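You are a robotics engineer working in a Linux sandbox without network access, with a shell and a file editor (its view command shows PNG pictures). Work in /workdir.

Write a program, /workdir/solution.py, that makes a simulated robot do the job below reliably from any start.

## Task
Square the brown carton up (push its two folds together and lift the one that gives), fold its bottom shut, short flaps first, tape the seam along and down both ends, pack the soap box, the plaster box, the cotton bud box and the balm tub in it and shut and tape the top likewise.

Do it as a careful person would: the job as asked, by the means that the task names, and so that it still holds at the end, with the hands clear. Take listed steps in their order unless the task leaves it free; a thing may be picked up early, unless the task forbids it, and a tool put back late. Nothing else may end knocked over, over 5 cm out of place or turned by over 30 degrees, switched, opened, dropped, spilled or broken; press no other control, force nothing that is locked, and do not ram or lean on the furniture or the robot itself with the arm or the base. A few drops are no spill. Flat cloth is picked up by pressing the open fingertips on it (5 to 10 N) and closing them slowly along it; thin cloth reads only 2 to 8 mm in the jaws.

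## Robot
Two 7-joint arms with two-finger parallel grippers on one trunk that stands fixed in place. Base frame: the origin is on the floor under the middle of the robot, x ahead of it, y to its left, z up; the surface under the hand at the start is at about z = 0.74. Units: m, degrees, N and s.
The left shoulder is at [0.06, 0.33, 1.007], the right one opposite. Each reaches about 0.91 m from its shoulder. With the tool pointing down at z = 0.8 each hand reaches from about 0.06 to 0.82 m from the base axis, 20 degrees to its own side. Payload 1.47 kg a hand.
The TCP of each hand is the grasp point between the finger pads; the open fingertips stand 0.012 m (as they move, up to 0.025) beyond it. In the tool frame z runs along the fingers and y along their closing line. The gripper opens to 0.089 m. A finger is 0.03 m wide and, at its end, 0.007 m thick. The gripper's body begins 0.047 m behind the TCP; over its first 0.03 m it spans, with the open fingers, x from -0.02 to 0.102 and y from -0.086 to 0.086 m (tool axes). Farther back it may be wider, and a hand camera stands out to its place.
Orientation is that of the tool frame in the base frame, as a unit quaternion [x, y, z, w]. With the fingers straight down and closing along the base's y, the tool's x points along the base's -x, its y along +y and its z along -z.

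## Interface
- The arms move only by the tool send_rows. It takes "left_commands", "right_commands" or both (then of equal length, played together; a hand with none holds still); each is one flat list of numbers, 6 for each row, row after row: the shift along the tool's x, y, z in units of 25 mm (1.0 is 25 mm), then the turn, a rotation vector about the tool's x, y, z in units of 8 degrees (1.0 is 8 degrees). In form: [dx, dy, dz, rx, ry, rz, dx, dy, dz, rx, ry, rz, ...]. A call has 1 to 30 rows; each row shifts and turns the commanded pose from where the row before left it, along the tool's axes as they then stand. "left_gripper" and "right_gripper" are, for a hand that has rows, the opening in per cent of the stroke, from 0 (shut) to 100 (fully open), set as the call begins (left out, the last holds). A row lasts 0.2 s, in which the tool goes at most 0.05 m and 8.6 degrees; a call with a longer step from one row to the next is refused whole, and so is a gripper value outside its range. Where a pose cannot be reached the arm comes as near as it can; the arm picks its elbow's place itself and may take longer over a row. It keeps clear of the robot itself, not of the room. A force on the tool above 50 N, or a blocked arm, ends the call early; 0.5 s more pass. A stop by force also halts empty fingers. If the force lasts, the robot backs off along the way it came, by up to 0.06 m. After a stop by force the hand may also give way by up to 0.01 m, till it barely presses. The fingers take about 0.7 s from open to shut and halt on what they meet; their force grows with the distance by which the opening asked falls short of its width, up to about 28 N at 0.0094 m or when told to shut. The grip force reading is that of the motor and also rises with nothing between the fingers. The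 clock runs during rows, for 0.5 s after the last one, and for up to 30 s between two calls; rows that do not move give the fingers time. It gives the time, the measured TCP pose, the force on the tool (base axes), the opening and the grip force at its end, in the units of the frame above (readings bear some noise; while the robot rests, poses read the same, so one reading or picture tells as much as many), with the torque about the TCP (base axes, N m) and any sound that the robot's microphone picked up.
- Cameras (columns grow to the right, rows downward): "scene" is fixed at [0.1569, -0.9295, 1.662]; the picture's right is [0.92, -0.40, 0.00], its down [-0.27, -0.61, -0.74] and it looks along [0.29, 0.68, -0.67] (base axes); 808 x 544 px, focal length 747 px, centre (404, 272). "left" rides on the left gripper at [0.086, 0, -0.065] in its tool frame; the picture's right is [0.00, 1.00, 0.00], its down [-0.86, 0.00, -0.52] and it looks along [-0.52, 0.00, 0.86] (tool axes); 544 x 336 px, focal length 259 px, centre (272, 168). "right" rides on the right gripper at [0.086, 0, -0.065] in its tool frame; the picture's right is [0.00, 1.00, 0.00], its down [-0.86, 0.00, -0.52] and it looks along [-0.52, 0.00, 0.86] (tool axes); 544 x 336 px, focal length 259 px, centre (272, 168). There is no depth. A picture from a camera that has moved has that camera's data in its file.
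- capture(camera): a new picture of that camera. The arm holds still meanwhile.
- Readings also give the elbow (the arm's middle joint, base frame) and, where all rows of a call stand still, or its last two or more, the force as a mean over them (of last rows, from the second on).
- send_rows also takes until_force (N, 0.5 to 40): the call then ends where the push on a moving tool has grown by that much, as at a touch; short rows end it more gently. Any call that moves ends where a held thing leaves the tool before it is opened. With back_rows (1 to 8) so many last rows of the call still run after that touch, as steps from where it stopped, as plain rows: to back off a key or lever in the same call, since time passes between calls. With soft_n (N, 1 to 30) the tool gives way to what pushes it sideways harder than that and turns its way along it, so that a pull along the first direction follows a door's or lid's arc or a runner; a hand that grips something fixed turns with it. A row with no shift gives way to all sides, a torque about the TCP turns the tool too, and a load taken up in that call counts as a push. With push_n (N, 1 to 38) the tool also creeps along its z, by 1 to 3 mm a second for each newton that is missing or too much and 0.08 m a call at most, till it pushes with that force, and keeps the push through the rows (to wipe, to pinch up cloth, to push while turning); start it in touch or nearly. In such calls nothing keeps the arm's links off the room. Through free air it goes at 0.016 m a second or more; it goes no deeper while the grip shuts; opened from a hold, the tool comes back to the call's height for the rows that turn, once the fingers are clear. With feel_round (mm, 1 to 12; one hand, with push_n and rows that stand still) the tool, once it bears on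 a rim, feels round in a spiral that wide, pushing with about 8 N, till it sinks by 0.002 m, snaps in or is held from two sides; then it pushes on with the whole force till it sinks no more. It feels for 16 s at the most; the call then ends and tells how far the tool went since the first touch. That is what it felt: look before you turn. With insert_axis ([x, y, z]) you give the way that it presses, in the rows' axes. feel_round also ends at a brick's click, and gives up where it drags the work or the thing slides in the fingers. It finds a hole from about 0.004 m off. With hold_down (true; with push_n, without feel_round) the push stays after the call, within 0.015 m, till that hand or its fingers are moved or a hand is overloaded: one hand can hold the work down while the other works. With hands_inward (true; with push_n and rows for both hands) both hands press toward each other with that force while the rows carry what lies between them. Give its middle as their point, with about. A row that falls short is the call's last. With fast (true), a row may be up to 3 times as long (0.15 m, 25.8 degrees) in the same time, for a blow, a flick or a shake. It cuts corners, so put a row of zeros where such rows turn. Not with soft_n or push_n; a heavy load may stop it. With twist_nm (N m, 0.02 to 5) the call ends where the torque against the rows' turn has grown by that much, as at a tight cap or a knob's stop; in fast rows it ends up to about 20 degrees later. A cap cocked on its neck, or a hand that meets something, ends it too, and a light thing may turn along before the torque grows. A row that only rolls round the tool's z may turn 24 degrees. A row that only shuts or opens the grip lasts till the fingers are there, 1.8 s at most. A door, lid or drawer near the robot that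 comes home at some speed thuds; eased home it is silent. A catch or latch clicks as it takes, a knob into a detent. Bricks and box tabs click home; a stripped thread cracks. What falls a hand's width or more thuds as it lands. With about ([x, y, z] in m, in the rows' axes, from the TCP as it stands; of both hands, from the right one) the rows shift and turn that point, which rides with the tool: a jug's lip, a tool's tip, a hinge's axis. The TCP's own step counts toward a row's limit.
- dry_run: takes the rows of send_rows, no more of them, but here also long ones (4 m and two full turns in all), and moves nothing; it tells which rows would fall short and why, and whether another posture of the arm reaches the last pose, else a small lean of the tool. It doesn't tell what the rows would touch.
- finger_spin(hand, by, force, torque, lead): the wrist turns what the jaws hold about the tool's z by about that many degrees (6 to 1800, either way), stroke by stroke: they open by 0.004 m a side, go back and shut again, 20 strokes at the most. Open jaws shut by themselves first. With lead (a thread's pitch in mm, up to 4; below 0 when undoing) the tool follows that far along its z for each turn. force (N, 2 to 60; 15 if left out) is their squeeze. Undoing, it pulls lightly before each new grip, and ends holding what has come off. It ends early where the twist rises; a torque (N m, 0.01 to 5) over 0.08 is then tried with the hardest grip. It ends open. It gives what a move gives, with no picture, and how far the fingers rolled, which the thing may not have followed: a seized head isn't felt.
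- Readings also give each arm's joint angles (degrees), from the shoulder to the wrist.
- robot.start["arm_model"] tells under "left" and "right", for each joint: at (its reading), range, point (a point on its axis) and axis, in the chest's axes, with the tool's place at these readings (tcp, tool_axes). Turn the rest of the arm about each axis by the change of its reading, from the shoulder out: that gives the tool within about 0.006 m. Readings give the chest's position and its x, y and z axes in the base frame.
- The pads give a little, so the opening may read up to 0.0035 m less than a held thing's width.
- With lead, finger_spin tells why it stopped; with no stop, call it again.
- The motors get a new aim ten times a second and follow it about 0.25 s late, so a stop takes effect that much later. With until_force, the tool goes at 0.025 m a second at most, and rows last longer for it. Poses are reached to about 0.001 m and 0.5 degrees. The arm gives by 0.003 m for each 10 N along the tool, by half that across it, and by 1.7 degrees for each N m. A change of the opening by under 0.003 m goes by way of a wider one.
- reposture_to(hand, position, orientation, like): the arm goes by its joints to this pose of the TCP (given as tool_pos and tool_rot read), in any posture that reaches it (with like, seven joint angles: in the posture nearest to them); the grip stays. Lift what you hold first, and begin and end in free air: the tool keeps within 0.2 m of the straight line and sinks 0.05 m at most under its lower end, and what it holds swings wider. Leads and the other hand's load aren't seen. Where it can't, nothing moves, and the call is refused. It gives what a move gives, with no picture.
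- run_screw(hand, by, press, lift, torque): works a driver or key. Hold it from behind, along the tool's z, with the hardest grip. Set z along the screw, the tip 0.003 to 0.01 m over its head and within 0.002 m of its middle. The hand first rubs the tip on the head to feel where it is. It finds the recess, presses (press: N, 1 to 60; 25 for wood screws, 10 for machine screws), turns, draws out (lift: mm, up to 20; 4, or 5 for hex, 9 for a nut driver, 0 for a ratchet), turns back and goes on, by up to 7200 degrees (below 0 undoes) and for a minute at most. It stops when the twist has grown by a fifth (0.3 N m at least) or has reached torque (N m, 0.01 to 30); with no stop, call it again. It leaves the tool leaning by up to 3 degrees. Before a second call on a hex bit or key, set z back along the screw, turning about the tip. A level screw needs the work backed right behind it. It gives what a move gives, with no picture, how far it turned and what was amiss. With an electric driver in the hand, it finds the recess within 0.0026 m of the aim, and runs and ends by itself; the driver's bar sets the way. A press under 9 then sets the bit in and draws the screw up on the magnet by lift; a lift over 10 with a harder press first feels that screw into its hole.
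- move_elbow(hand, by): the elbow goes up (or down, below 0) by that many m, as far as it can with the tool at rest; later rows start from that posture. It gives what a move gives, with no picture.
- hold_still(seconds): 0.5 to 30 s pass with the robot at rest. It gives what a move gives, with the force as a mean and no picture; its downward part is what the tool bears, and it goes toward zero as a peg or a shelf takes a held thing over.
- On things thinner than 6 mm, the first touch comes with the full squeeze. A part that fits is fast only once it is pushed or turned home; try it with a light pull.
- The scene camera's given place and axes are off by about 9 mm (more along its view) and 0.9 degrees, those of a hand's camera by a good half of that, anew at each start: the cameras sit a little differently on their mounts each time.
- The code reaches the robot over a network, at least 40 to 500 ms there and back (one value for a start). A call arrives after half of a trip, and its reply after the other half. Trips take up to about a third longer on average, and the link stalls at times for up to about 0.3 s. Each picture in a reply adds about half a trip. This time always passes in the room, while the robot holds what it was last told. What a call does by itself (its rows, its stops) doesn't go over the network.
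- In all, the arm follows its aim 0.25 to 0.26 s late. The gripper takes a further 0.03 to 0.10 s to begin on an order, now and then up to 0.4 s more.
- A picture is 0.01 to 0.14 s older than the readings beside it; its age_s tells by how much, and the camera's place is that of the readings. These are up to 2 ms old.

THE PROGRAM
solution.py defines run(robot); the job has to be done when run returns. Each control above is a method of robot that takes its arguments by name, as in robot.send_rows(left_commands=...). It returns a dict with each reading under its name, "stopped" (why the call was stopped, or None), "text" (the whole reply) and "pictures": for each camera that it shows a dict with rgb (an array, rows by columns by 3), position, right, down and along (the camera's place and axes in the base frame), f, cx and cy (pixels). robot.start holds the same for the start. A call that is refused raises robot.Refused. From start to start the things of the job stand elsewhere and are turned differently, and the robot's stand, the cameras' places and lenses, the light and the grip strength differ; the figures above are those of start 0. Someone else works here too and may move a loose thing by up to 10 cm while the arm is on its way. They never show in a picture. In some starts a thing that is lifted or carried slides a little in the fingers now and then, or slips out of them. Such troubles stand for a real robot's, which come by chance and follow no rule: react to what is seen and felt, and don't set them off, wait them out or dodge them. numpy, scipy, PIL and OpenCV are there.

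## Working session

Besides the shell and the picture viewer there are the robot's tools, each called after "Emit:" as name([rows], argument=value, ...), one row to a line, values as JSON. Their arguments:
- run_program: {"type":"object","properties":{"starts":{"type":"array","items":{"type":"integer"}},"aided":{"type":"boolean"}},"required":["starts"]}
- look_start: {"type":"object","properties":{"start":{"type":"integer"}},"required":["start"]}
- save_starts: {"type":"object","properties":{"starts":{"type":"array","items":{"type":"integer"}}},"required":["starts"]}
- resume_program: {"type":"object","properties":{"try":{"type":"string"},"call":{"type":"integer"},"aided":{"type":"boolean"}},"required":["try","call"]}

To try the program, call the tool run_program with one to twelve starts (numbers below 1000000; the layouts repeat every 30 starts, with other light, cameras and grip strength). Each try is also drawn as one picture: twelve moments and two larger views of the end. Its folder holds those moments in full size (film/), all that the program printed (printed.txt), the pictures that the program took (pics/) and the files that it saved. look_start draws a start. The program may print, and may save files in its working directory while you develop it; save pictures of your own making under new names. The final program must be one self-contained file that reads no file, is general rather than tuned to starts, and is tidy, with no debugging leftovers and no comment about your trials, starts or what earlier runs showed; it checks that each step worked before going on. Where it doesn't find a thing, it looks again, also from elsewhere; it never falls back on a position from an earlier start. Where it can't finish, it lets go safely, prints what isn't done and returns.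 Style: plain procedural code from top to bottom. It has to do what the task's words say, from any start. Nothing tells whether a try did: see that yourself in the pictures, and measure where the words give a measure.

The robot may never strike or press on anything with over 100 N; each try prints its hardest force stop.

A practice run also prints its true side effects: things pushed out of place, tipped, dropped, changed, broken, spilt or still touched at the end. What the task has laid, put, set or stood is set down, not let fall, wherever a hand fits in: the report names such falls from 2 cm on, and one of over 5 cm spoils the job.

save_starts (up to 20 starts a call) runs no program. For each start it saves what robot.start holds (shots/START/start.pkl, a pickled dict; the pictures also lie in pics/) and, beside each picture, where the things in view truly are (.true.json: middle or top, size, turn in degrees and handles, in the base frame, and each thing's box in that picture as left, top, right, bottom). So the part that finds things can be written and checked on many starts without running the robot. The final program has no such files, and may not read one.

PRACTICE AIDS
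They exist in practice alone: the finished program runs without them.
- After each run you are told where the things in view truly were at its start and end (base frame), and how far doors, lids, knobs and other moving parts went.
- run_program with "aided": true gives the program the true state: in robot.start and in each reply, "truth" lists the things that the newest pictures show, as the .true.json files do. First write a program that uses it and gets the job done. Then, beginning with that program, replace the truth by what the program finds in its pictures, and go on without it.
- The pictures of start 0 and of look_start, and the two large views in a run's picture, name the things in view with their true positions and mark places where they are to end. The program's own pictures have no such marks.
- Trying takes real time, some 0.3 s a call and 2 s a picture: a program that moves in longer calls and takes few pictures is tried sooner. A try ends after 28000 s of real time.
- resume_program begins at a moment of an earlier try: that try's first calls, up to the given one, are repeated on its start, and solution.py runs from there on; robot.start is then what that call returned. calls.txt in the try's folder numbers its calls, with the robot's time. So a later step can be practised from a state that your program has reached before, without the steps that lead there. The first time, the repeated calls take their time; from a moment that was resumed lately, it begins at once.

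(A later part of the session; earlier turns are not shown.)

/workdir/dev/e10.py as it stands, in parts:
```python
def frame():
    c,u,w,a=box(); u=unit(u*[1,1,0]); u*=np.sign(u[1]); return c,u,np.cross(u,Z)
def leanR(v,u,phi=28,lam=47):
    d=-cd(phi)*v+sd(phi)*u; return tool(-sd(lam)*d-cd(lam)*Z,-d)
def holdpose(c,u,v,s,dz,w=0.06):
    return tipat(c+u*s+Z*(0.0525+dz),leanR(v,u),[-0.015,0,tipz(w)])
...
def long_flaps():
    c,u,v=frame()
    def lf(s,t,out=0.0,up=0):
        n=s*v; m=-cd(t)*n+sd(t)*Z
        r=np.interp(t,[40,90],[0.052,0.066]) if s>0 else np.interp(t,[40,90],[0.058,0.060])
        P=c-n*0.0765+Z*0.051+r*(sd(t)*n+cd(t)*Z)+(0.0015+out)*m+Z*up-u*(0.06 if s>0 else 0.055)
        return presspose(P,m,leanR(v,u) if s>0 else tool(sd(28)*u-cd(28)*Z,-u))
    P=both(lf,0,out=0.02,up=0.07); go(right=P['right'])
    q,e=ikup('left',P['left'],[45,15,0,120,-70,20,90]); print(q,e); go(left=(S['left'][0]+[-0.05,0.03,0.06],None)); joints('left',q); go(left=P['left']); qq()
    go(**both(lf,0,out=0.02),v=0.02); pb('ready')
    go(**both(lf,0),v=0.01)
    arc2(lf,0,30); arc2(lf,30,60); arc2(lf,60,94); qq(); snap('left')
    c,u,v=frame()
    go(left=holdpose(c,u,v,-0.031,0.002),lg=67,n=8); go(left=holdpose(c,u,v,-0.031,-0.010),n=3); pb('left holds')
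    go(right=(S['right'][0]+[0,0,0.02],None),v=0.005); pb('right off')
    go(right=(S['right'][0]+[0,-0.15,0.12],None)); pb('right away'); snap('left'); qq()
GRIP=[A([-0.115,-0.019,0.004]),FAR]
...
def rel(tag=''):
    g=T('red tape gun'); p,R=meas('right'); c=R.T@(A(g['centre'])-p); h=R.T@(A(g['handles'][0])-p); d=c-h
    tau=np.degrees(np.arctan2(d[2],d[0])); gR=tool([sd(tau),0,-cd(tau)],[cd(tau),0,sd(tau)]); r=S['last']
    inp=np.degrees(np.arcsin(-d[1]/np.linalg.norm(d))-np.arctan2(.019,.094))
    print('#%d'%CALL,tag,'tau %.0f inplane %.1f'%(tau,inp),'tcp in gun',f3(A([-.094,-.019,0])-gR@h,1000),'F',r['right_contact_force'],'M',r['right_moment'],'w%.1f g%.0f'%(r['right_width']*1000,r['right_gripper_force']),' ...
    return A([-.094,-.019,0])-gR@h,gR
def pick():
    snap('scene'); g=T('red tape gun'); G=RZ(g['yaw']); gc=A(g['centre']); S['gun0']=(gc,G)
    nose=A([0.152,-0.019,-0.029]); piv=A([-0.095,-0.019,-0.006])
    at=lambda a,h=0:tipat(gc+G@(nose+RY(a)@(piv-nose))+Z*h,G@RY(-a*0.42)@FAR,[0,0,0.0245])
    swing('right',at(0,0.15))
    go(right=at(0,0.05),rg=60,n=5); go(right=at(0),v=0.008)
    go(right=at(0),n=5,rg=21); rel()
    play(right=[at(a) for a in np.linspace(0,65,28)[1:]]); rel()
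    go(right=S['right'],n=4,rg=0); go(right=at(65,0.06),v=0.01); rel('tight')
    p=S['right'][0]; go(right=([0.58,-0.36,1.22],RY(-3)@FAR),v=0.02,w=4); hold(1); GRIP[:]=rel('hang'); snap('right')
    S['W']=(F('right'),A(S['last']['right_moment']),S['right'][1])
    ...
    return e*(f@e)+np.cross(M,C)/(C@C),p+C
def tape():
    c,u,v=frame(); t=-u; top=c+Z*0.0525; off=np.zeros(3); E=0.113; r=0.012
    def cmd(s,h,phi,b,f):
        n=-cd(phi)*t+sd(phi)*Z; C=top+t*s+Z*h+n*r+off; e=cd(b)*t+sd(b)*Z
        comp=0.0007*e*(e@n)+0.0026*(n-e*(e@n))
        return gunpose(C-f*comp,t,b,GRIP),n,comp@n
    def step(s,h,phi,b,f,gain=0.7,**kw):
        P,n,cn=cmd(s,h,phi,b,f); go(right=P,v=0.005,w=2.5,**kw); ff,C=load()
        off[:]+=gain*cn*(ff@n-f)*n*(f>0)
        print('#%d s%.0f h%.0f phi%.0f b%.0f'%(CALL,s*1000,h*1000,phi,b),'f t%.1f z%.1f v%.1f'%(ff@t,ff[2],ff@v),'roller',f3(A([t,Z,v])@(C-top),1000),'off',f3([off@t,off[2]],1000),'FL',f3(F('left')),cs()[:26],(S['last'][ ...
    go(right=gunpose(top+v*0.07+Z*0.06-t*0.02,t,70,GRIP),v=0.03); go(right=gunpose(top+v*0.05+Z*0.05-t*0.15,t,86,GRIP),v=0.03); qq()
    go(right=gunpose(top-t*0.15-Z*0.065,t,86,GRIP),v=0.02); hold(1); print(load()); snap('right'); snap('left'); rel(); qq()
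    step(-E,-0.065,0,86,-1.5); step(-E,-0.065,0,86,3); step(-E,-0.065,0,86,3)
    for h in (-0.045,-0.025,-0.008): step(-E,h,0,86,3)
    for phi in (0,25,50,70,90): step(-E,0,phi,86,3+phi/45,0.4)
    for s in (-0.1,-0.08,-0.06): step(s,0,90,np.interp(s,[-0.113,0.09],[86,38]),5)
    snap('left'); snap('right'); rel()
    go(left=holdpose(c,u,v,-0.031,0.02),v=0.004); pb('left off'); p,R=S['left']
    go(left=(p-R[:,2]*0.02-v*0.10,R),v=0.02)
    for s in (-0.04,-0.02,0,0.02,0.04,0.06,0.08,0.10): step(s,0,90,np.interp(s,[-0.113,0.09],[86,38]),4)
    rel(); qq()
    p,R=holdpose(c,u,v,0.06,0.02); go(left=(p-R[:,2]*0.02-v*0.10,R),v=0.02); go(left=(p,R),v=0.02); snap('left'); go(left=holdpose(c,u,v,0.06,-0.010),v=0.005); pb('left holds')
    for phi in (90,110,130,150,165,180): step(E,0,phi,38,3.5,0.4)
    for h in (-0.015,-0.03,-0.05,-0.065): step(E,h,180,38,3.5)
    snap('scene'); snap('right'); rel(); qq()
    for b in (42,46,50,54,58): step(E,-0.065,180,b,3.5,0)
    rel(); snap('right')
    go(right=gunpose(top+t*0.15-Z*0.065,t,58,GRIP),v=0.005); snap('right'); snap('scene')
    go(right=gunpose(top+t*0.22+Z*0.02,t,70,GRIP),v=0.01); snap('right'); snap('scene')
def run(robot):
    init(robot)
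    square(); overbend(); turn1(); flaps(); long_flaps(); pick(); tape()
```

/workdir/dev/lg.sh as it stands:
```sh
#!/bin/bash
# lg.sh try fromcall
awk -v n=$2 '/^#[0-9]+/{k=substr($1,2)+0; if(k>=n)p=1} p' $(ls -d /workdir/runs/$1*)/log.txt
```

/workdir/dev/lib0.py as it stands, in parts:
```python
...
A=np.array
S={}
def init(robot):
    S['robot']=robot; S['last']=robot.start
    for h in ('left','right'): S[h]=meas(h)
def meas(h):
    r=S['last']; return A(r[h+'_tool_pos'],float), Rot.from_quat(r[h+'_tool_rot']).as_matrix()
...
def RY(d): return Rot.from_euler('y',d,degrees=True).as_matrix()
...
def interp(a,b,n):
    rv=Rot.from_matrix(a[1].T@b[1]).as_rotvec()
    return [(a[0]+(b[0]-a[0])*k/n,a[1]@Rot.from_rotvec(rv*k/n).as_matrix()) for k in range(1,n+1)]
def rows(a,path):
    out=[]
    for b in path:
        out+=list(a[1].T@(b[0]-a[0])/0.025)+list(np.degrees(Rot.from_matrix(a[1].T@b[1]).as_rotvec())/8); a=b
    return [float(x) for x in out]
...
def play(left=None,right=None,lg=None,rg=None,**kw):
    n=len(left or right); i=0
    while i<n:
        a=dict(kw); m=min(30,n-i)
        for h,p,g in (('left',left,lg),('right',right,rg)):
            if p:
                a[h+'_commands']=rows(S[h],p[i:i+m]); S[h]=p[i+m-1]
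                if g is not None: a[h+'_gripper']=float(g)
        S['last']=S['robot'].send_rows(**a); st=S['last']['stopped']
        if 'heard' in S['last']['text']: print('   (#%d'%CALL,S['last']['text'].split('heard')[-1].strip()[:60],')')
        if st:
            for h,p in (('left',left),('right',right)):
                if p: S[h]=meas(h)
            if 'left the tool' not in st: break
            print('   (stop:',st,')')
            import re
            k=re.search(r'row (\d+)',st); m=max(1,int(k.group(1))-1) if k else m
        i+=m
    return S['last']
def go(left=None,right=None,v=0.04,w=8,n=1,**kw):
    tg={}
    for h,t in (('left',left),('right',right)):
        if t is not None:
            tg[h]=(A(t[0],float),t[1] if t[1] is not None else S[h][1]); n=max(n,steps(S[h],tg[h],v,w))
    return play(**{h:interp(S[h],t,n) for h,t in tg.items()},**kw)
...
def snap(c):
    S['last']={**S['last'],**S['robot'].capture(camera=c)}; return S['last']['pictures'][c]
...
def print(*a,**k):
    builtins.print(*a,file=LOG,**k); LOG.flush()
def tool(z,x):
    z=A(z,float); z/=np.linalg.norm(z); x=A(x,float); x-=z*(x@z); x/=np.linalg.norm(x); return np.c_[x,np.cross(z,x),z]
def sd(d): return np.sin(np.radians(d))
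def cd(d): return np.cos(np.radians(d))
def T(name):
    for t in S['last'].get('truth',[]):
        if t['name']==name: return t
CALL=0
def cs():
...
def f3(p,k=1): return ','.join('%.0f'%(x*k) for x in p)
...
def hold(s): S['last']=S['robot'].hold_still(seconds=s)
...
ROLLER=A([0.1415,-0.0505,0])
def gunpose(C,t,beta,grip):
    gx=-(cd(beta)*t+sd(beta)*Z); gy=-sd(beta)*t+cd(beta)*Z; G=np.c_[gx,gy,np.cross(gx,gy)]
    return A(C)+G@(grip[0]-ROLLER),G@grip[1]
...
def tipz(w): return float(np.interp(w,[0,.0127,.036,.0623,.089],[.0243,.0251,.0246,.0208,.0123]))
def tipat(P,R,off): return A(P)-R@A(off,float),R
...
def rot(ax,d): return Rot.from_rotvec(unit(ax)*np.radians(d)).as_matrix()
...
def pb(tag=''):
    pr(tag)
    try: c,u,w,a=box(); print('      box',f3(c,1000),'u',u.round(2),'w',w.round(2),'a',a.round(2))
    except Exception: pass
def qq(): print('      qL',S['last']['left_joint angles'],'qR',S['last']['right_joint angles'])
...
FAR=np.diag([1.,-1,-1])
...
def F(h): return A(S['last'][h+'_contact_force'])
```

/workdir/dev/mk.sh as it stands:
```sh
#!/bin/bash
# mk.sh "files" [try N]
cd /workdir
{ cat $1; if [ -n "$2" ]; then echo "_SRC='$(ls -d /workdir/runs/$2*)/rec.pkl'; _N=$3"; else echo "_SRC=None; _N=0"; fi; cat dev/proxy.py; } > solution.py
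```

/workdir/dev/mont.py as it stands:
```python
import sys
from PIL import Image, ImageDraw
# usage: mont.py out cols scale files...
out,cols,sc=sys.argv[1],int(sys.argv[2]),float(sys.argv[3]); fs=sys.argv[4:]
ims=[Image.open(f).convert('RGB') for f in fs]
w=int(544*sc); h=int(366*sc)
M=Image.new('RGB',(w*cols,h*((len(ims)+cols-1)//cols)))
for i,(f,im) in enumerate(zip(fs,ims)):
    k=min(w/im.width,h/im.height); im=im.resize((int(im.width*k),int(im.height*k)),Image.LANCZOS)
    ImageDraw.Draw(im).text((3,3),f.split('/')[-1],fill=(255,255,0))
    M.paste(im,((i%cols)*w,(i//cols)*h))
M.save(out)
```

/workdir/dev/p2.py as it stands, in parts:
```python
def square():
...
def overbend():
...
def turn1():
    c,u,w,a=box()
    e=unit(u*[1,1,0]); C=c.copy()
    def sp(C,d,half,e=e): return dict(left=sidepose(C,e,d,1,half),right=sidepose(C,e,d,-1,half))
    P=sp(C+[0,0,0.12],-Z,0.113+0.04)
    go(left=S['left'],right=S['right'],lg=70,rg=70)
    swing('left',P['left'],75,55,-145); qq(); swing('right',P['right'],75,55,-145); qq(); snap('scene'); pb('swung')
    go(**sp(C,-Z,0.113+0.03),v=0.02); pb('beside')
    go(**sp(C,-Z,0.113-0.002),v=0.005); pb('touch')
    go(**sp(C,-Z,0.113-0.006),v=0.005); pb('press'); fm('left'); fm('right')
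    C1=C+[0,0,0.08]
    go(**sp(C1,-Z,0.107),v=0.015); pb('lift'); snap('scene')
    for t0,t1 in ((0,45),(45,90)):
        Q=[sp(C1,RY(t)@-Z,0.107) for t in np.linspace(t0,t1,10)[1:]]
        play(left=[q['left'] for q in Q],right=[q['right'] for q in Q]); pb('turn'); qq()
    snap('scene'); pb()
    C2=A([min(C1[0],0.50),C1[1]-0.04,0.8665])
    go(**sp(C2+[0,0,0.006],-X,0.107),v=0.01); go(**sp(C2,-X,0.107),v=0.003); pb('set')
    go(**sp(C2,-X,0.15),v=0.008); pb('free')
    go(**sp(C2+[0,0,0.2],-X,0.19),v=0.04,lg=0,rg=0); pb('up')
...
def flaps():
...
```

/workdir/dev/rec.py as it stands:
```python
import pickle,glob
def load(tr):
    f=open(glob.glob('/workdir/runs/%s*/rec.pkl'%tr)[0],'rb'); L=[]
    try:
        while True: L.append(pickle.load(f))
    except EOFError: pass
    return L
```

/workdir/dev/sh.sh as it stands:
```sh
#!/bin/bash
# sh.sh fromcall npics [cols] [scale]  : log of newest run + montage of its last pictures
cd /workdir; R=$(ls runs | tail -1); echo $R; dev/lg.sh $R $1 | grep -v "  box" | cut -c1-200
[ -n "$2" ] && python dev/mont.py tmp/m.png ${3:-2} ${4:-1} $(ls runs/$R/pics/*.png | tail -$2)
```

```bash
cd /workdir
python - <<'E'
s=open('dev/lib0.py').read()
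s=s.replace("        if st:\n            for h,p in (('left',left)","        if 'out of reach' in S['last']['text']: raise RuntimeError('#%d '%CALL+[l for l in S['last']['text'].split('\\n') if 'out of reach' in l][0])\n        if S.get('gun') and S['last']['right_width']<0.01: raise RuntimeError('#%d gun lost'%CALL)\n        if st:\n            for h,p in (('left',left)")
open('dev/lib0.py','w').write(s)
s=open('dev/p2.py').read()
s=s.replace("C2=A([min(C1[0],0.50),C1[1]-0.04,0.8665])","C2=A([0.492,-0.135,0.8665])")
open('dev/p2.py','w').write(s)
s=open('dev/e10.py').read()
s=s.replace("""    go(left=holdpose(c,u,v,-0.031,0.002),lg=67,n=8); go(""","""    for w in (0.02,0.04,0.06): go(left=tipat(c-u*0.059-v*0.020+Z*0.056,leanR(v,u),[-0.015,-(w/2+0.0035),tipz(w)]),lg=w/0.00089,n=2); pb('open')
    go(""")
s=s.replace("""    go(right=gunpose(top+v*0.07+Z*0.06-t*0.02,t,70,GRIP),v=0.03); go(right=gunpose(top+v*0.05+Z*0.05-t*0.15,t,86,GRIP),v=0.03); qq()
""","""    for a,h,s,b in ((0.08,0.035,0.15,50),(0.08,0.035,-0.16,50),(0,-0.02,-0.16,72)): go(right=gunpose(top+v*a+Z*h+t*s,t,b,GRIP),v=0.03,w=5); qq()
""")
s=s.replace("G@RY(-a*0.42)@FAR","G@RY(-a*0.52)@FAR").replace("go(right=([0.58,-0.36,1.22],RY(-3)@FAR),v=0.02,w=4)","S['gun']=1; go(right=([0.56,-0.38,1.15],RY(-3)@FAR),v=0.02,w=4)")
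s=s.replace("        print('#%d s%.0f","        assert np.linalg.norm(ff)<16\n        print('#%d s%.0f")
open('dev/e10.py','w').write(s)
E
python - <<'E'
import sys; sys.path.insert(0,'/workdir/dev')
from kin import *
d=A([-cd(28),sd(28),0]); print(tool(-sd(47)*d-cd(47)*Z,-d))
E
dev/mk.sh "dev/lib0.py dev/p2.py dev/e10.py" 025 37
```

```text
[[ 0.602 -0.469  0.646]
 [-0.32  -0.883 -0.343]
 [ 0.731  0.    -0.682]]
```

```bash
cd /workdir; sed -i 's/\[-0.015,-(w\/2+0.0035),tipz(w)\]/[-0.015,w\/2+0.0035,tipz(w)]/' dev/e10.py; dev/mk.sh "dev/lib0.py dev/p2.py dev/e10.py" 025 37
```

```text
(no output)
```

Emit:
resume_program(try="025_start5", call=37, aided=true)

```text
start 5: the program ran to its end; ended at 302 s after 101 calls; force stops 0; side effects: carton back bottom is still touched; carton front bottom is still touched; tape gun is still touched; picture: runs/042_start5/film.png
truly, at the start (base frame, m): brown carton middle [0.571, -0.005, 0.742], turned -90.0 degrees; soap box middle [0.524, 0.305, 0.761], turned -90.0 degrees; brown carton inside top [0.526, -0.005, 0.818], turned -90.0 degrees; plaster box middle [0.524, 0.215, 0.759], turned -90.0 degrees; cotton bud box middle [0.646, 0.305, 0.763], turned -90.0 degrees; balm tub middle [0.646, 0.215, 0.762], turned -90.0 degrees; brown carton back bottom flap middle [0.482, -0.155, 0.751], turned to 0.0 degrees (shut 90.0, open 0.0); brown carton right bottom flap middle [0.486, -0.19, 0.744], turned to -0.0 degrees (shut 90.0, open 0.0); brown carton front bottom flap middle [0.482, -0.005, 0.742], turned to 0.0 degrees (shut 90.0, open 0.0); brown carton left bottom flap middle [0.486, 0.03, 0.748], turned to 0.0 degrees (shut 90.0, open 0.0); brown carton back wall middle [0.571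, -0.155, 0.751], turned to 178.0 degrees (shut 90.0, open 0.0); brown carton right wall middle [0.571, -0.19, 0.744], turned to 2.0 degrees (shut 90.0, open 0.0); goods board middle [0.586, 0.26, 0.744], turned -90.0 degrees; brown carton left wall middle [0.571, 0.03, 0.748], turned to 2.0 degrees (shut 90.0, open 0.0); brown carton back top flap middle [0.66, -0.155, 0.751], turned to 0.0 degrees (shut 90.0, open 0.0); brown carton right top flap middle [0.656, -0.19, 0.744], turned to -0.0 degrees (shut 90.0, open 0.0)
truly, at the end (base frame, m): brown carton middle [0.435, -0.127, 0.866], turned -91.0 degrees; soap box middle [0.524, 0.305, 0.761], turned -90.0 degrees; brown carton inside top [0.512, -0.129, 0.911], turned -91.0 degrees; plaster box middle [0.524, 0.215, 0.759], turned -90.0 degrees; cotton bud box middle [0.646, 0.305, 0.763], turned -90.0 degrees; balm tub middle [0.646, 0.215, 0.762], turned -90.0 degrees; brown carton left bottom flap middle [0.512, -0.058, 0.913], turned to 90.0 degrees (shut 90.0, open 0.0); brown carton front bottom flap middle [0.473, -0.128, 0.917], turned to 90.3 degrees (shut 90.0, open 0.0); brown carton back bottom flap middle [0.55, -0.136, 0.917], turned to 90.3 degrees (shut 90.0, open 0.0); brown carton left wall middle [0.515, -0.02, 0.866], turned to 87.4 degrees (shut 90.0, open 0.0); brown carton back wall middle [0.589, -0.137, 0.866], turned to 92.6 degrees (shut 90.0, open 0.0); brown carton right bottom flap middle [0.512, -0.206, 0.913], turned to 90.0 degrees (shut 90.0, open 0.0); red tape gun middle [0.476, -0.251, 1.044], turned 108.0 degrees; brown carton right wall middle [0.51, -0.244, 0.866], turned to 87.4 degrees (shut 90.0, open 0.0); brown carton front top flap middle [0.435, -0.127, 0.778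], turned to -0.6 degrees (shut 90.0, open 0.0); brown carton back top flap middle [0.587, -0.137, 0.778], turned to 2.0 degrees (shut 90.0, open 0.0)
truly, parts that move: brown carton back bottom flap turns from 90 (shut) to 0 (open) degrees: 0 at the start, 0 to 90.3 on the way, 90.3 at the end; brown carton right bottom flap turns from 90 (shut) to 0 (open) degrees: -0 at the start, -0 to 141.1 on the way, 90 at the end; brown carton front bottom flap turns from 90 (shut) to 0 (open) degrees: 0 at the start, 0 to 90.3 on the way, 90.3 at the end; brown carton left bottom flap turns from 90 (shut) to 0 (open) degrees: 0 at the start, 0 to 143.6 on the way, 90 at the end; brown carton back wall turns from 90 (shut) to 0 (open) degrees: 178 at the start, 87.5 to 178 on the way, 92.6 at the end; brown carton right wall turns from 90 (shut) to 0 (open) degrees: 2 at the start, 2 to 92.5 on the way, 87.4 at the end; brown carton left wall turns from 90 (shut) to 0 (open) degrees: 2 at the start, 2 to 92.5 on the way, 87.4 at the end; brown carton back top flap turns from 90 (shut) to 0 (open) degrees: 0 at the start, 0 to 9.4 on the way, 2 at the end
Traceback (most recent call last):
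  File "solution.py", line 365, in run
    try: _run(_Proxy(robot,_SRC,_N))
         ~~~~^^^^^^^^^^^^^^^^^^^^^^^
  File "solution.py", line 331, in run
    square(); overbend(); turn1(); flaps(); long_flaps(); pick(); tape()
                                                                  ~~~~^^
  File "solution.py", line 325, in tape
    for b in (42,46,50,54,58): step(E,-0.065,180,b,3.5,0)
                               ~~~~^^^^^^^^^^^^^^^^^^^^^^
  File "solution.py", line 308, in step
    assert np.linalg.norm(ff)<16
           ^^^^^^^^^^^^^^^^^^^^^
AssertionError
```

```bash
cd /workdir; cat runs/042*/printed.txt; dev/sh.sh 63 12 4 0.6
```

```text
Traceback (most recent call last):
  File "solution.py", line 365, in run
    try: _run(_Proxy(robot,_SRC,_N))
         ~~~~^^^^^^^^^^^^^^^^^^^^^^^
  File "solution.py", line 331, in run
    square(); overbend(); turn1(); flaps(); long_flaps(); pick(); tape()
                                                                  ~~~~^^
  File "solution.py", line 325, in tape
    for b in (42,46,50,54,58): step(E,-0.065,180,b,3.5,0)
                               ~~~~^^^^^^^^^^^^^^^^^^^^^^
  File "solution.py", line 308, in step
    assert np.linalg.norm(ff)<16
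           ^^^^^^^^^^^^^^^^^^^^^
AssertionError

042_start5
#63 arc 30 t=176 L[416,-187,982] e[-5,-2,-0] F[-6,-0,-1] R[551,-203,995] e[1,-1,1] F[7,-0,0] C[0.413,-0.138,0.868] y-90 t89 bb:27 fb:29 ft:1 lb:87 rb:86 W89.9 
#64 arc 60 t=178 L[442,-188,973] e[-5,-3,3] F[-7,1,5] R[526,-202,981] e[2,-1,3] F[5,1,2] C[0.424,-0.136,0.866] y-92 t90 bb:57 bt:5 fb:46 ft:-1 lb:88 rb:87 W90.5 
#65 arc 94 t=180 L[466,-186,948] e[-2,-0,5] F[-5,-0,6] R[510,-202,947] e[2,-1,4] F[2,-1,4] C[0.43,-0.135,0.866] y-92 t90 bb:90 bt:9 fb:88 ft:-1 lb:90 rb:90 W90.2 
      qL [37.1, 19.3, 16.7, 110.2, -77.2, 21.2, 88.8] qR [4.8, -1.1, -0.4, 125.3, 33.7, 57.3, 76.7]
#67 open t=182 L[480,-181,953] e[-4,-2,3] F[-7,2,2] R[512,-203,949] e[4,-2,5] F[6,-2,4] C[0.432,-0.132,0.866] y-91 t90 bb:89 bt:4 fb:83 lb:90 rb:90 W88.2 
#68 open t=183 L[485,-175,953] e[-5,-4,4] F[-6,-2,4] R[511,-201,947] e[2,1,4] F[3,2,3] C[0.431,-0.132,0.866] y-91 t90 bb:90 bt:2 fb:82 lb:90 rb:90 W88.7 
#69 open t=184 L[493,-166,952] e[-4,-3,4] F[-3,-3,3] R[511,-201,947] e[2,0,4] F[4,1,3] C[0.431,-0.128,0.866] y-91 t90 bb:90 bt:2 fb:81 lb:90 rb:90 W87.4 
#70 left holds t=187 L[495,-169,944] e[-6,-4,9] F[-10,2,12] R[513,-202,947] e[4,-1,4] F[10,-1,0] C[0.432,-0.128,0.866] y-91 t90 bb:90 bt:3 fb:90 lb:90 rb:90 W87.4 
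#71 right off t=189 L[498,-168,943] e[-3,-3,9] F[-4,-2,11] R[508,-201,963] e[-0,0,-0] F[4,2,-0] C[0.434,-0.128,0.866] y-91 t90 bb:90 bt:4 fb:90 lb:90 rb:90 W87.5 
#72 right away t=190 L[501,-168,943] e[-1,-2,9] F[-2,-2,11] R[508,-352,1085] e[-1,-1,2] F[-1,0,0] C[0.437,-0.127,0.866] y-91 t90 bb:90 bt:4 fb:90 lb:90 rb:90 W87.4 
      qL [33.6, 21.0, 14.5, 109.2, -79.1, 15.0, 85.6] qR [-5.3, -2.4, -11.5, 103.1, 26.5, 87.5, 71.3]
#78  tau -0 inplane -1.2 tcp in gun -94,-19,19 F [-1.9, 0.9, 3.0] M [0.01, 0.14, 0.0] w22.3 g14 G 643,-425,769 8.0 0 
#79  tau 91 inplane -1.6 tcp in gun -118,-19,1 F [-0.3, -0.1, -4.3] M [-0.12, 0.29, -0.05] w22.3 g16 G 760,-409,894 7.0 58 
#81 tight tau 91 inplane -1.6 tcp in gun -118,-19,0 F [0.9, -0.3, -4.2] M [-0.13, 0.3, 0.0] w22.3 g28 G 757,-409,954 7.0 58 
#83 hang tau 91 inplane -1.4 tcp in gun -118,-19,1 F [-0.6, 0.4, -5.0] M [-0.1, 0.03, 0.01] w22.3 g28 G 565,-363,1034 -6.0 88 
      qL [33.6, 20.9, 14.5, 109.2, -79.0, 15.0, 85.6] qR [-24.3, 25.5, -6.4, 56.2, 41.3, 112.8, -16.3]
      qL [33.6, 21.0, 14.5, 109.2, -79.0, 15.0, 85.6] qR [1.3, 11.6, 6.1, 79.5, 38.1, 82.0, 6.7]
      qL [33.6, 21.0, 14.5, 109.2, -79.0, 15.0, 85.6] qR [15.7, 8.1, 12.8, 80.3, 13.4, 81.8, 30.2]
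(array([0.1238, 0.0417, 0.4774]), array([0.522 , 0.0174, 0.8533]))
#91  tau 91 inplane -1.5 tcp in gun -118,-19,0 F [0.0, -0.4, -3.7] M [-0.12, -0.03, -0.01] w22.3 g28 G 524,55,998 93.0 90 
      qL [33.6, 21.0, 14.5, 109.2, -79.0, 15.1, 85.6] qR [26.6, 22.6, 14.7, 64.6, -3.2, 89.8, 42.5]
#92 s-113 h-65 phi0 b86 f t-0.4 z0.5 v0.1 roller -129,-65,1 off 0,0 FL -2,-1,11 C[0.437,-0.127,0.866] y-91 
#93 s-113 h-65 phi0 b86 f t-2.3 z-0.1 v-0.2 roller -125,-64,0 off 1,0 FL -1,-1,11 C[0.437,-0.127,0.866] y-91 
#94 s-113 h-65 phi0 b86 f t-3.0 z-0.3 v-0.0 roller -124,-65,0 off 1,0 FL -2,-1,11 C[0.437,-0.127,0.866] y-91 
#95 s-113 h-45 phi0 b86 f t-2.7 z-0.3 v0.4 roller -124,-45,0 off 2,0 FL -1,-1,10 C[0.437,-0.127,0.866] y-91 
#96 s-113 h-25 phi0 b86 f t-2.9 z0.4 v0.2 roller -124,-26,1 off 2,0 FL 0,-2,11 C[0.437,-0.127,0.866] y-91 
#97 s-113 h-8 phi0 b86 f t-3.1 z0.1 v0.0 roller -124,-8,2 off 2,0 FL -1,-2,11 C[0.437,-0.127,0.866] y-91 
#98 s-113 h0 phi0 b86 f t-2.3 z0.4 v-0.2 roller -122,-0,1 off 2,0 FL -2,-1,11 C[0.437,-0.127,0.866] y-91 
#99 s-113 h0 phi25 b86 f t-1.8 z1.4 v0.0 roller -119,4,1 off 3,-1 FL -1,-2,10 C[0.437,-0.127,0.866] y-91 
#100 s-113 h0 phi50 b86 f t-2.5 z1.9 v0.0 roller -117,7,1 off 4,-1 FL -1,-2,10 C[0.437,-0.127,0.866] y-91 
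#101 s-113 h0 phi70 b86 f t-2.1 z2.7 v-0.1 roller -116,8,1 off 4,-2 FL -1,-1,11 C[0.437,-0.127,0.866] y-91 
#102 s-113 h0 phi90 b86 f t-2.7 z2.9 v-0.4 roller -116,9,1 off 4,-2 FL -2,-1,10 C[0.437,-0.127,0.866] y-91 
   (#103 : rip )
#103 s-100 h0 phi90 b83 f t-1.3 z10.0 v-0.0 roller -98,12,3 off 4,0 FL -0,-2,10 C[0.437,-0.127,0.866] y-91 
   (#104 : rip )
#104 s-80 h0 phi90 b78 f t-0.7 z6.6 v0.3 roller -78,11,2 off 4,1 FL -2,-2,11 C[0.437,-0.127,0.866] y-91 
   (#105 : rip )
#105 s-60 h0 phi90 b73 f t-3.1 z5.4 v0.2 roller -64,11,1 off 4,1 FL -1,-2,10 C[0.437,-0.127,0.866] y-91 
#107  tau 91 inplane -0.0 tcp in gun -118,-19,1 F [0.2, 3.8, 1.3] M [0.8, -0.06, -0.1] w22.3 g27 G 518,-65,1081 88.0 90 
   (stop: stopped in row 5 (left hand): the held thing left the tool; the commanded pose is now the measured one )
#109 left off t=253 L[507,-161,962] e[-2,-1,-2] F[0,-4,-2] R[516,-117,1187] e[0,5,1] F[0,4,-1] ROT3.4 C[0.435,-0.127,0.866] y-91 t90 G[0.518,-0.06,1.083] y89 t90 bb:90 fb:90 lb:90 rb:90 W87.4 
   (#110 : snap )
#111 s-40 h0 phi90 b69 f t-1.6 z0.8 v1.0 roller -47,12,3 off 4,-1 FL 0,-1,-1 C[0.435,-0.127,0.866] y-91 
#112 s-20 h0 phi90 b64 f t-5.9 z0.4 v1.9 roller -41,14,3 off 4,-3 FL -0,-7,-2 C[0.435,-0.127,0.866] y-91 
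#113 s0 h0 phi90 b59 f t-5.6 z2.0 v0.6 roller -21,11,0 off 4,-5 FL 1,-7,-3 C[0.435,-0.127,0.866] y-91 
#114 s20 h0 phi90 b55 f t-2.4 z6.8 v0.9 roller 4,11,3 off 4,-2 FL -2,0,0 C[0.434,-0.127,0.866] y-91 
#115 s40 h0 phi90 b50 f t-1.1 z6.6 v-0.8 roller 28,10,-1 off 4,0 FL 0,0,0 C[0.434,-0.127,0.866] y-91 
#116 s60 h0 phi90 b45 f t-1.0 z6.7 v-0.3 roller 49,10,-4 off 4,3 FL 0,-0,-0 C[0.434,-0.127,0.866] y-91 
#117 s80 h0 phi90 b40 f t-0.4 z4.5 v-0.4 roller 71,10,-2 off 4,4 FL 0,-1,0 C[0.434,-0.127,0.866] y-91 
#118 s100 h0 phi90 b38 f t-1.0 z4.9 v-0.2 roller 91,10,-3 off 4,5 FL 0,1,0 C[0.434,-0.127,0.866] y-91 
#118  tau 108 inplane 0.2 tcp in gun -125,-19,-4 F [-0.3, 1.1, 0.8] M [0.58, 0.11, -0.05] w22.0 g28 G 473,-308,1049 107.0 100 
      qL [36.2, 3.6, 20.1, 125.3, -70.4, 20.6, 86.2] qR [-17.6, 10.0, -20.8, 95.6, 49.2, 108.5, -33.9]
#122 left holds t=281 L[514,-70,943] e[1,-1,9] F[-2,2,11] R[500,-419,1101] e[-3,5,-10] F[-1,0,2] ROT3.9 C[0.435,-0.127,0.866] y-91 t90 G[0.474,-0.308,1.049] y107 t99 bb:90 fb:90 lb:90 rb:90 W87.4 
#123 s113 h0 phi90 b38 f t0.6 z4.9 v-0.1 roller 105,11,-2 off 4,6 FL -2,4,12 C[0.435,-0.127,0.866] y-91 
#124 s113 h0 phi110 b38 f t-0.8 z3.0 v0.1 roller 107,11,-2 off 4,6 FL -2,3,12 C[0.435,-0.127,0.866] y-91 
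#125 s113 h0 phi130 b38 f t-0.4 z3.4 v-0.2 roller 108,11,-2 off 4,6 FL -1,3,11 C[0.435,-0.127,0.866] y-91 
#126 s113 h0 phi150 b38 f t0.8 z5.1 v-0.3 roller 108,11,-2 off 4,6 FL -2,3,12 C[0.435,-0.127,0.866] y-91 
#127 s113 h0 phi165 b38 f t0.5 z5.4 v-0.3 roller 108,11,-2 off 3,5 FL -0,2,10 C[0.435,-0.127,0.866] y-91 
#128 s113 h0 phi180 b38 f t0.3 z6.2 v-0.5 roller 106,11,-3 off 1,5 FL -1,2,12 C[0.435,-0.127,0.866] y-91 
#129 s113 h-15 phi180 b38 f t0.9 z10.8 v-0.9 roller 98,3,-4 off -1,5 FL -1,2,12 C[0.435,-0.127,0.866] y-91 
#130 s113 h-30 phi180 b38 f t0.8 z11.2 v-1.0 roller 94,-11,-5 off -4,5 FL -2,2,11 C[0.435,-0.127,0.866] y-91 
#131 s113 h-50 phi180 b38 f t0.8 z12.0 v-1.3 roller 91,-30,-5 off -7,5 FL -0,2,11 C[0.435,-0.127,0.866] y-91 
#132 s113 h-65 phi180 b38 f t-0.2 z12.1 v-1.3 roller 86,-43,-4 off -10,5 FL -0,3,11 C[0.435,-0.127,0.866] y-91 
#134  tau 110 inplane 12.5 tcp in gun -121,-25,-4 F [-0.3, -1.2, 6.2] M [1.93, 0.42, 0.06] w31.5 g28 G 474,-304,1020 106.0 96 
      qL [27.8, 11.6, 8.6, 120.7, -88.9, 5.4, 91.3] qR [-18.2, 14.0, -20.3, 100.8, 49.8, 104.8, -40.3]
#135 s113 h-65 phi180 b42 f t-0.5 z13.2 v-1.2 roller 81,-44,-4 off -10,5 FL -1,2,11 C[0.435,-0.127,0.866] y-91 
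#136 s113 h-65 phi180 b46 f t0.2 z14.5 v-1.4 roller 80,-44,-5 off -10,5 FL -1,2,12 C[0.435,-0.127,0.866] y-91 
#137 s113 h-65 phi180 b50 f t-0.5 z14.9 v-1.4 roller 79,-44,-5 off -10,5 FL -1,2,11 C[0.435,-0.127,0.866] y-91 
```

View /workdir/tmp/m.png

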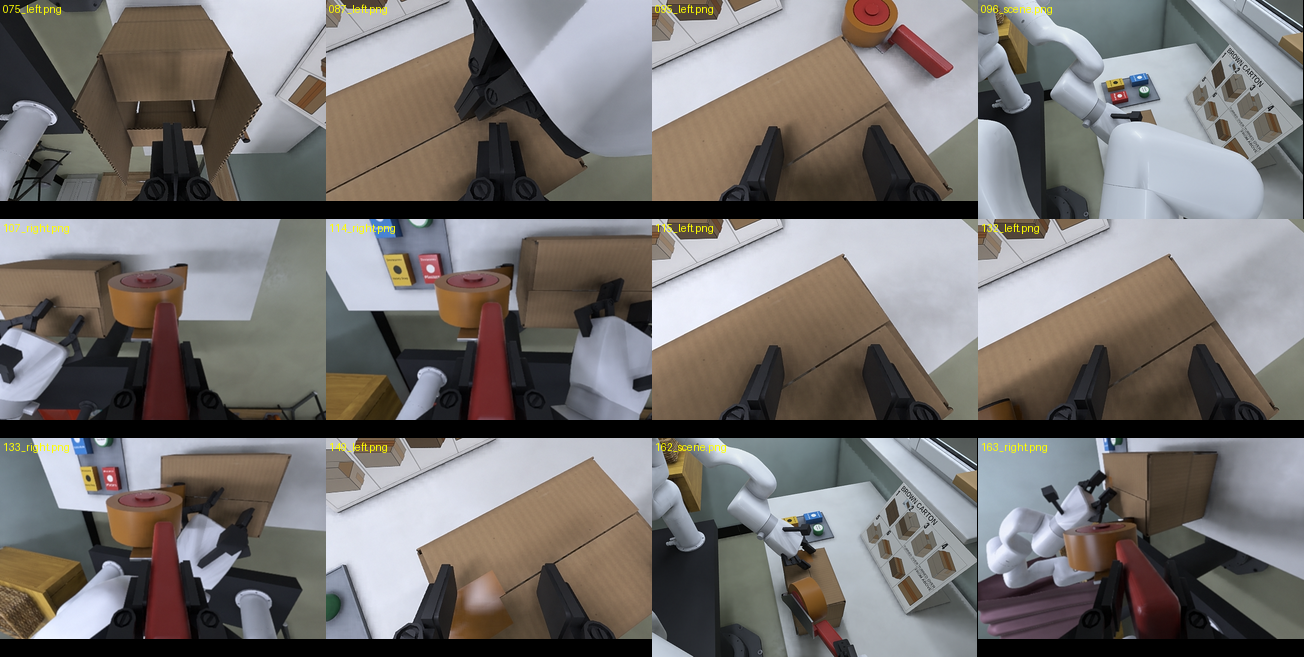

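```bash
cd /workdir
for t in 032 033 036 037; do echo == $t; dev/lg.sh $t 84 | grep -E "roller|rip|snap" | cut -c1-125 | sed 's/ M \[[^]]*\]//' | awk -v t=$t '{k=substr($1,2)+0} (t=="032")||(t=="033"&&k>94)||(t>"035"&&k>104)||/^ /' | grep -v "^   (#" | head -22; done
```

```text
== 032
#86 s-0.125 roller 556,-194,869 F [0.3, -0.7, -3.8] g 22.4 FL 2,1,11 slip 0,1,-0 C[0.477,-0.07,0.866] y
#87 s-0.120 roller 556,-192,868 F [-0.5, -2.2, -4.1] g 22.8 FL -0,1,11 slip -0,1,-0 C[0.477,-0.07,0.866
#88 s-0.115 roller 555,-190,868 F [0.1, -3.0, -4.0] g 22.5 FL 2,0,11 slip -0,2,-0 C[0.477,-0.07,0.866]
#89 s-0.110 roller 556,-188,867 F [1.0, -6.0, -3.8] g 23.3 FL 1,2,11 slip 0,2,-0 C[0.477,-0.07,0.866] 
#91 h-0.035 roller 556,-188,881 F [-0.9, -6.5, -4.6] g 23.3 FL 1,3,11 slip 0,2,-1 C[0.477,-0.07,0.866]
#92 h-0.020 roller 555,-188,898 F [0.5, -5.6, -3.9] g 23.2 FL 0,3,12 slip -0,2,-1 C[0.477,-0.07,0.867]
#93 h-0.005 roller 556,-187,912 F [-0.2, -5.4, -3.6] g 23.2 FL 0,3,12 slip -1,3,0 C[0.477,-0.07,0.867]
== 033
#95 s-0.117 h0.002 roller 557,-189,920 F [-0.4, -2.7, -4.1] g 22.6 FL 1,2,11 slip 3,1,-7 C[0.477,-0.07,
#96 s-0.113 h0.008 roller 556,-182,928 F [1.1, -1.7, -1.1] g 22.9 FL 0,3,12 slip 3,1,-7 C[0.477,-0.07,0
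#97 s-0.100 h0.008 roller 557,-179,928 F [-0.2, -6.5, 0.8] g 23.5 FL 1,2,12 slip 2,2,-7 C[0.477,-0.07,0
#98 s-0.080 h0.008 roller 559,-165,930 F [0.5, -8.0, 3.4] g 27.4 FL 1,2,12 slip 2,6,-7 C[0.477,-0.07,0
#99 s-0.050 h0.008 roller 555,-113,933 F [-0.7, -0.4, 5.1] g 27.2 FL 1,2,12 slip 4,-1,-4 C[0.477,-0.07,0.
#100 s-0.020 h0.008 roller 555,-84,933 F [-0.3, -0.6, 5.7] g 27.1 FL 0,2,12 slip 3,0,-3 C[0.477,-0.07,0.
== 036
#107 s0.020 h0.012 roller 554,-45,933 F [0.5, -0.1, 2.8] g 27.1 FL -0,1,1 slip 3,1,-3 C[0.478,-0.07,0.86
#108 s0.060 h0.012 roller 554,-6,933 F [0.6, -1.1, 4.4] g 27.8 FL -1,0,-0 slip 3,0,-3 C[0.478,-0.07,0.866
#109 s0.100 h0.012 roller 553,33,933 F [-0.3, -0.1, 2.0] g 27.0 FL 0,-1,0 slip 3,-1,-3 C[0.478,-0.07,0.
#110 s0.115 h0.012 roller 553,47,932 F [-0.1, -0.5, -3.8] g 27.6 FL -0,-1,-0 slip 3,0,-3 C[0.478,-0.07
#111 s0.135 h0.012 roller 551,68,932 F [-0.3, -1.0, -3.8] g 27.1 FL 1,1,1 slip 3,1,-4 C[0.478,-0.073,0.8
#112 s0.170 h0.012 roller 552,102,932 F [0.5, 0.7, -3.6] g 26.6 FL 0,-0,-1 slip 3,0,-3 C[0.478,-0.073,0.
#115 s0.170 h-0.005 roller 551,102,915 F [-0.2, -0.1, -4.3] g 27.2 FL -1,1,1 slip 3,1,-3 C[0.478,-0.07
#116 s0.170 h-0.020 roller 550,102,899 F [0.2, 0.0, -3.9] g 27.2 FL 0,0,-1 slip 3,0,-3 C[0.478,-0.073,0.
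#117 s0.170 h-0.030 roller 551,102,889 F [0.1, 0.2, -4.8] g 27.4 FL -0,0,1 slip 3,-1,-3 C[0.478,-0.073,0
#118 s0.170 h-0.040 roller 551,102,879 F [0.1, -0.2, -3.9] g 27.0 FL -1,-0,-0 slip 3,-0,-4 C[0.478,-0.07
#120 pull roller 550,132,879 F [-0.2, -0.3, -4.3] g 26.9 FL 0,1,-0 slip 3,-0,-3 C[0.478,-0.073,0.866] y-8
#122 up roller 550,131,977 F [0.2, 0.8, -3.8] g 27.6 FL -0,0,0 slip 3,1,-3 C[0.478,-0.073,0.866] y-88 t 
== 037
#106 s0.020 h0.012 roller 553,-46,933 F [0.7, -0.8, 3.1] g 27.2 FL -0,0,0 slip 3,0,-3 C[0.478,-0.07,0
#107 s0.060 h0.012 roller 553,-9,932 F [0.0, -0.7, 1.3] g 27.3 FL 0,0,-0 slip 2,1,-3 C[0.479,-0.07,0.
#108 s0.090 h0.012 roller 552,17,931 F [0.2, -0.2, -0.2] g 27.5 FL -0,-0,-1 slip 3,1,-3 C[0.479,-0.07,
#109 s0.105 h0.012 roller 551,18,931 F [0.6, -0.2, 0.1] g 27.5 FL 1,0,0 slip 3,1,-3 C[0.479,-0.07,0.86
#110 s0.115 h0.012 roller 550,19,931 F [1.0, 0.3, 0.8] g 27.0 FL -0,0,1 slip 3,1,-3 C[0.479,-0.07,0.866
#111 s0.122 h0.010 roller 549,20,930 F [0.5, -1.2, 2.3] g 26.8 FL -0,-0,-0 slip 2,1,-3 C[0.479,-0.07,0.
#112 s0.125 h0.004 roller 549,20,930 F [-0.1, -1.0, 1.9] g 27.4 FL -1,-0,0 slip 3,1,-3 C[0.479,-0.07,0.
#113 s0.124 h-0.004 roller 547,16,929 F [-0.4, 1.4, 8.2] g 27.4 FL 0,-0,-0 slip 2,1,-4 C[0.479,-0.07,0.
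#114 s0.122 h-0.012 roller 551,15,922 F [0.6, 0.5, 8.7] g 27.5 FL -0,0,0 slip 2,5,-3 C[0.479,-0.07,0.8
#115 s0.120 h-0.024 roller 551,13,910 F [1.0, 0.7, 8.8] g 27.7 FL 0,-0,-0 slip -2,10,-2 C[0.479,-0.07,0
#116 s0.118 h-0.036 roller 551,11,899 F [1.4, 1.0, 9.8] g 27.7 FL 0,1,-0 slip -5,14,-2 C[0.478,-0.07,0
#117 s0.116 h-0.048 roller 552,10,888 F [1.6, 0.8, 9.4] g 27.7 FL 0,-1,0 slip -7,18,-1 C[0.478,-0.07,0.8
#119 b45 roller 552,10,888 F [0.7, 1.4, 8.7] g 28.3 FL -0,0,0 slip -7,18,-1 C[0.478,-0.07,0.866] y-88 
#120 b50 roller 551,10,889 F [1.2, 0.7, 9.0] g 28.0 FL -1,-0,0 slip -7,18,-0 C[0.478,-0.07,0.866] y-88
#121 b55 roller 551,12,888 F [1.4, -0.6, 7.6] g 27.7 FL -1,-0,-0 slip -7,18,-1 C[0.478,-0.07,0.866] y-
#122 b60 roller 550,13,889 F [2.4, -0.6, 7.7] g 27.6 FL -2,-0,-0 slip -7,19,-0 C[0.478,-0.07,0.866] y-
#123 out roller 546,32,879 F [0.1, -0.3, 7.2] g 28.0 FL 0,-0,-1 slip -9,22,1 C[0.478,-0.07,0.866] y-88 
#124 up roller 549,97,941 F [-0.8, -0.7, -3.4] g 27.9 FL 1,-1,0 slip -1,-1,4 C[0.478,-0.07,0.866] y-88 
```

```bash
cd /workdir; python - <<'E'
import sys; sys.path.insert(0,'dev')
from rec import *
for t,a in (('032',84),('033',95),('036',105),('037',105),('038',105),('042',90)):
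    L=load(t); print(t,[(i,l[2]['text'].split('heard:')[-1].split('\n')[0].strip()) for i,l in enumerate(L) if i>=a and 'heard' in l[2]['text']])
L=load('042')
from PIL import Image
import numpy as np
P=[l[2]['pictures'][l[1]['camera']]['rgb'] for l in L[1:] if l[0]=='capture' and l[1]['camera']!='scene']
Image.fromarray(np.hstack([P[-2],P[-6]])).resize((1632,504)).save('tmp/m.png')
E
```

```text
032 [(88, 'rip'), (91, 'rip'), (93, 'rip')]
033 [(96, 'rip'), (99, 'snap, rip'), (100, 'rip')]
036 [(107, 'rip, rip'), (108, 'rip'), (109, 'rip'), (120, 'snap')]
037 [(106, 'rip, rip'), (107, 'rip'), (108, 'rip, rip'), (114, 'rip'), (116, 'rip'), (124, 'snap')]
038 [(111, 'rip'), (114, 'rip'), (133, 'snap')]
042 [(103, 'rip'), (104, 'rip'), (105, 'rip'), (110, 'snap')]
```

View /workdir/tmp/m.png

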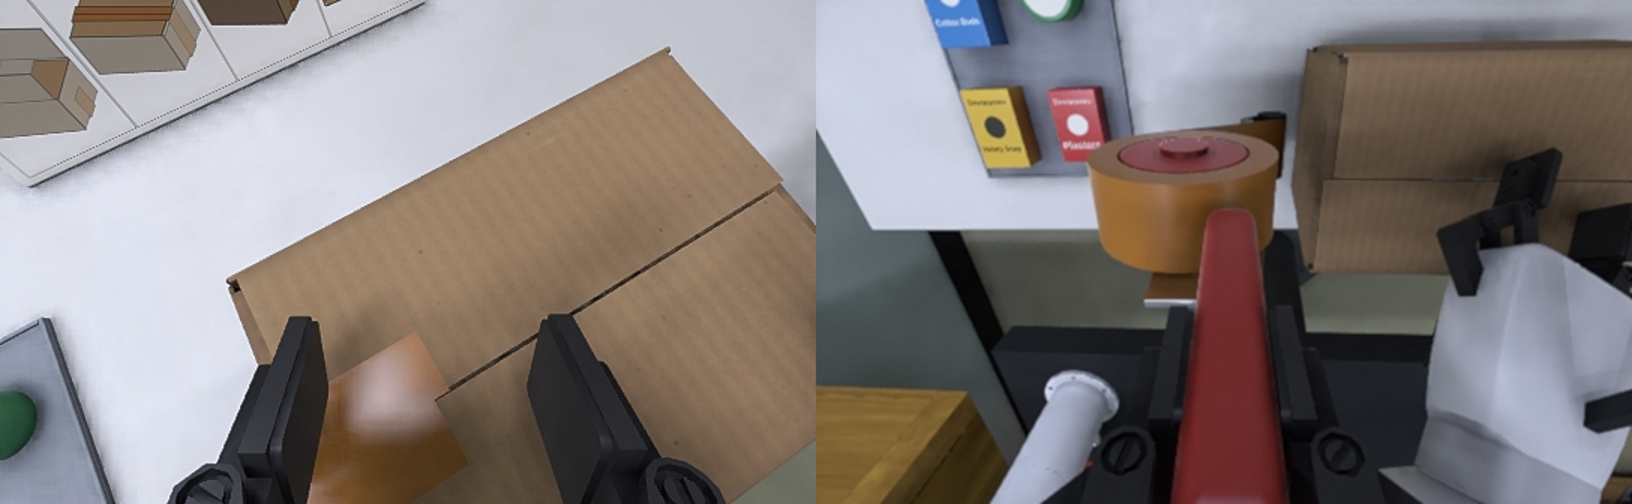

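```bash
cd /workdir; python - <<'E'
s=open('dev/lib0.py').read()
s=s.replace("""            for h,p in (('left',left),('right',right)):
                if p: S[h]=meas(h)
""","""            for h,p in (('left',left),('right',right)):
                if p: S[h]=meas(h)
            for h,p in (('left',left),('right',right)):
                if not p and CALL>91 and np.linalg.norm(S[h][0]-before[h][0])>0.001: S['last']=S['robot'].send_rows(**{h+'_commands':rows(before[h],interp(before[h],S[h],2))})
""").replace("        S['last']=S['robot'].send_rows(**a); st","        before={h:meas(h) for h in ('left','right')}\n        S['last']=S['robot'].send_rows(**a); st")
open('dev/lib0.py','w').write(s)
s=open('dev/e10.py').read()
i=s.index('def tape():')
s=s[:i]+'''def tape():
    c,u,v=frame(); t=-u; top=c+Z*0.0525; E=0.113; r=0.012
    N=lambda phi:-cd(phi)*t+sd(phi)*Z
    st={'b':86}
    def feel():
        f,C=load(); st.update(f=f-v*(f@v),s=(C-top)@t,h=(C-top)[2],C=C,phi=np.degrees(np.arctan2(f[2],-f@t)),fv=f@v)
        if st['phi']<-90: st['phi']+=360
        assert np.linalg.norm(f)<16
    def step(shift,phi,force,b=None,tag=''):
        b=st['b'] if b is None else b
        def give(f,b): e=cd(b)*t+sd(b)*Z; return 0.0007*e*(e@f)+0.0026*(f-e*(e@f))
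        p,R=S['right']; G=R@GRIP[1].T; C=p+G@(ROLLER-GRIP[0]); R1=rot(np.cross(Z,t),st['b']-b)@R
        C1=C+shift-give(force*N(phi),b)+give(st['f'],st['b'])-v*((st['C']-top)@v)*0.5
        go(right=(C1-R1@GRIP[1].T@(ROLLER-GRIP[0]),R1),v=0.005,w=2.5); st['b']=b; feel()
        print('#%d %s b%.0f s%.0f h%.0f v%.0f |f|%.1f phi%.0f fv%.1f w%.1f'%(CALL,tag,b,st['s']*1000,st['h']*1000,(st['C']-top)@v*1000,np.linalg.norm(st['f']),st['phi'],st['fv'],S['last']['right_width']*1000),'FL',f3(F('left')),cs()[:26],(S['last']['stopped'] or '')[:60])
    def corner(phi1,force):
        for k in range(6):
            if st['phi']>phi1-14: break
            a=np.clip(st['phi'],phi1-90,phi1); b=min(a+30,phi1); step(r*(N(b)-N(a)),b,force,tag='arc')
    for a,h,s,b in ((0.08,0.035,0.15,50),(0.08,0.035,-0.16,50),(0,-0.02,-0.16,72)): go(right=gunpose(top+v*a+Z*h+t*s,t,b,GRIP),v=0.03,w=5); qq()
    go(right=gunpose(top-t*0.15-Z*0.065,t,86,GRIP),v=0.02); hold(1); print(load()); snap('right'); snap('left'); rel(); qq()
    feel(); O=np.zeros(3)
    step(t*0.025,0,1)
    for f in (2.5,3,3.5,4,4.5,5,5): step(O,0,f)
    while st['phi']<20 and st['h']<0.015: step(Z*np.clip(-0.004-st['h'],0.005,0.015),0,5,tag='wall')
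    corner(90,5)
    for k in range(2): step(t*0.012,90,7,tag='top')
    snap('right'); rel()
    p,R=S['left']; go(left=(p+Z*0.03,R),v=0.004); pb('left off'); feel()
    go(left=(p+Z*0.03-v*0.12,R),v=0.02); feel(); step(O,90,7)
    while st['s']<0.085: step(t*0.02,90,7,np.interp(st['s']+0.02,[-0.085,0.085],[86,38]),tag='top')
    rel(); qq()
    p,R=holdpose(c,u,v,0.06,0.02); go(left=(p-v*0.12,R),v=0.02); go(left=(p,R),v=0.02); snap('left'); go(left=holdpose(c,u,v,0.06,-0.010),v=0.005); pb('left holds'); feel()
    while st['phi']<108 and st['s']<0.14: step(t*0.005,90,5.5,38,tag='end')
    corner(180,5)
    while st['h']>-0.06: step(-Z*0.015,180,5,tag='wall')
    snap('scene'); snap('right'); rel(); qq()
    for b in (42,46,50,54,58): step(O,180,5,b,tag='cut')
    rel(); snap('right')
    step(O,180,0); go(right=(S['right'][0]+t*0.03,None),v=0.005); snap('right'); snap('scene')
    go(right=gunpose(top+t*0.22+Z*0.02,t,70,GRIP),v=0.01); snap('right'); snap('scene')
def run(robot):
    init(robot)
    square(); overbend(); turn1(); flaps(); long_flaps(); pick(); tape()
'''
open('dev/e11.py','w').write(s)
E
dev/mk.sh "dev/lib0.py dev/p2.py dev/e11.py" 042 91
```

```text
(no output)
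```

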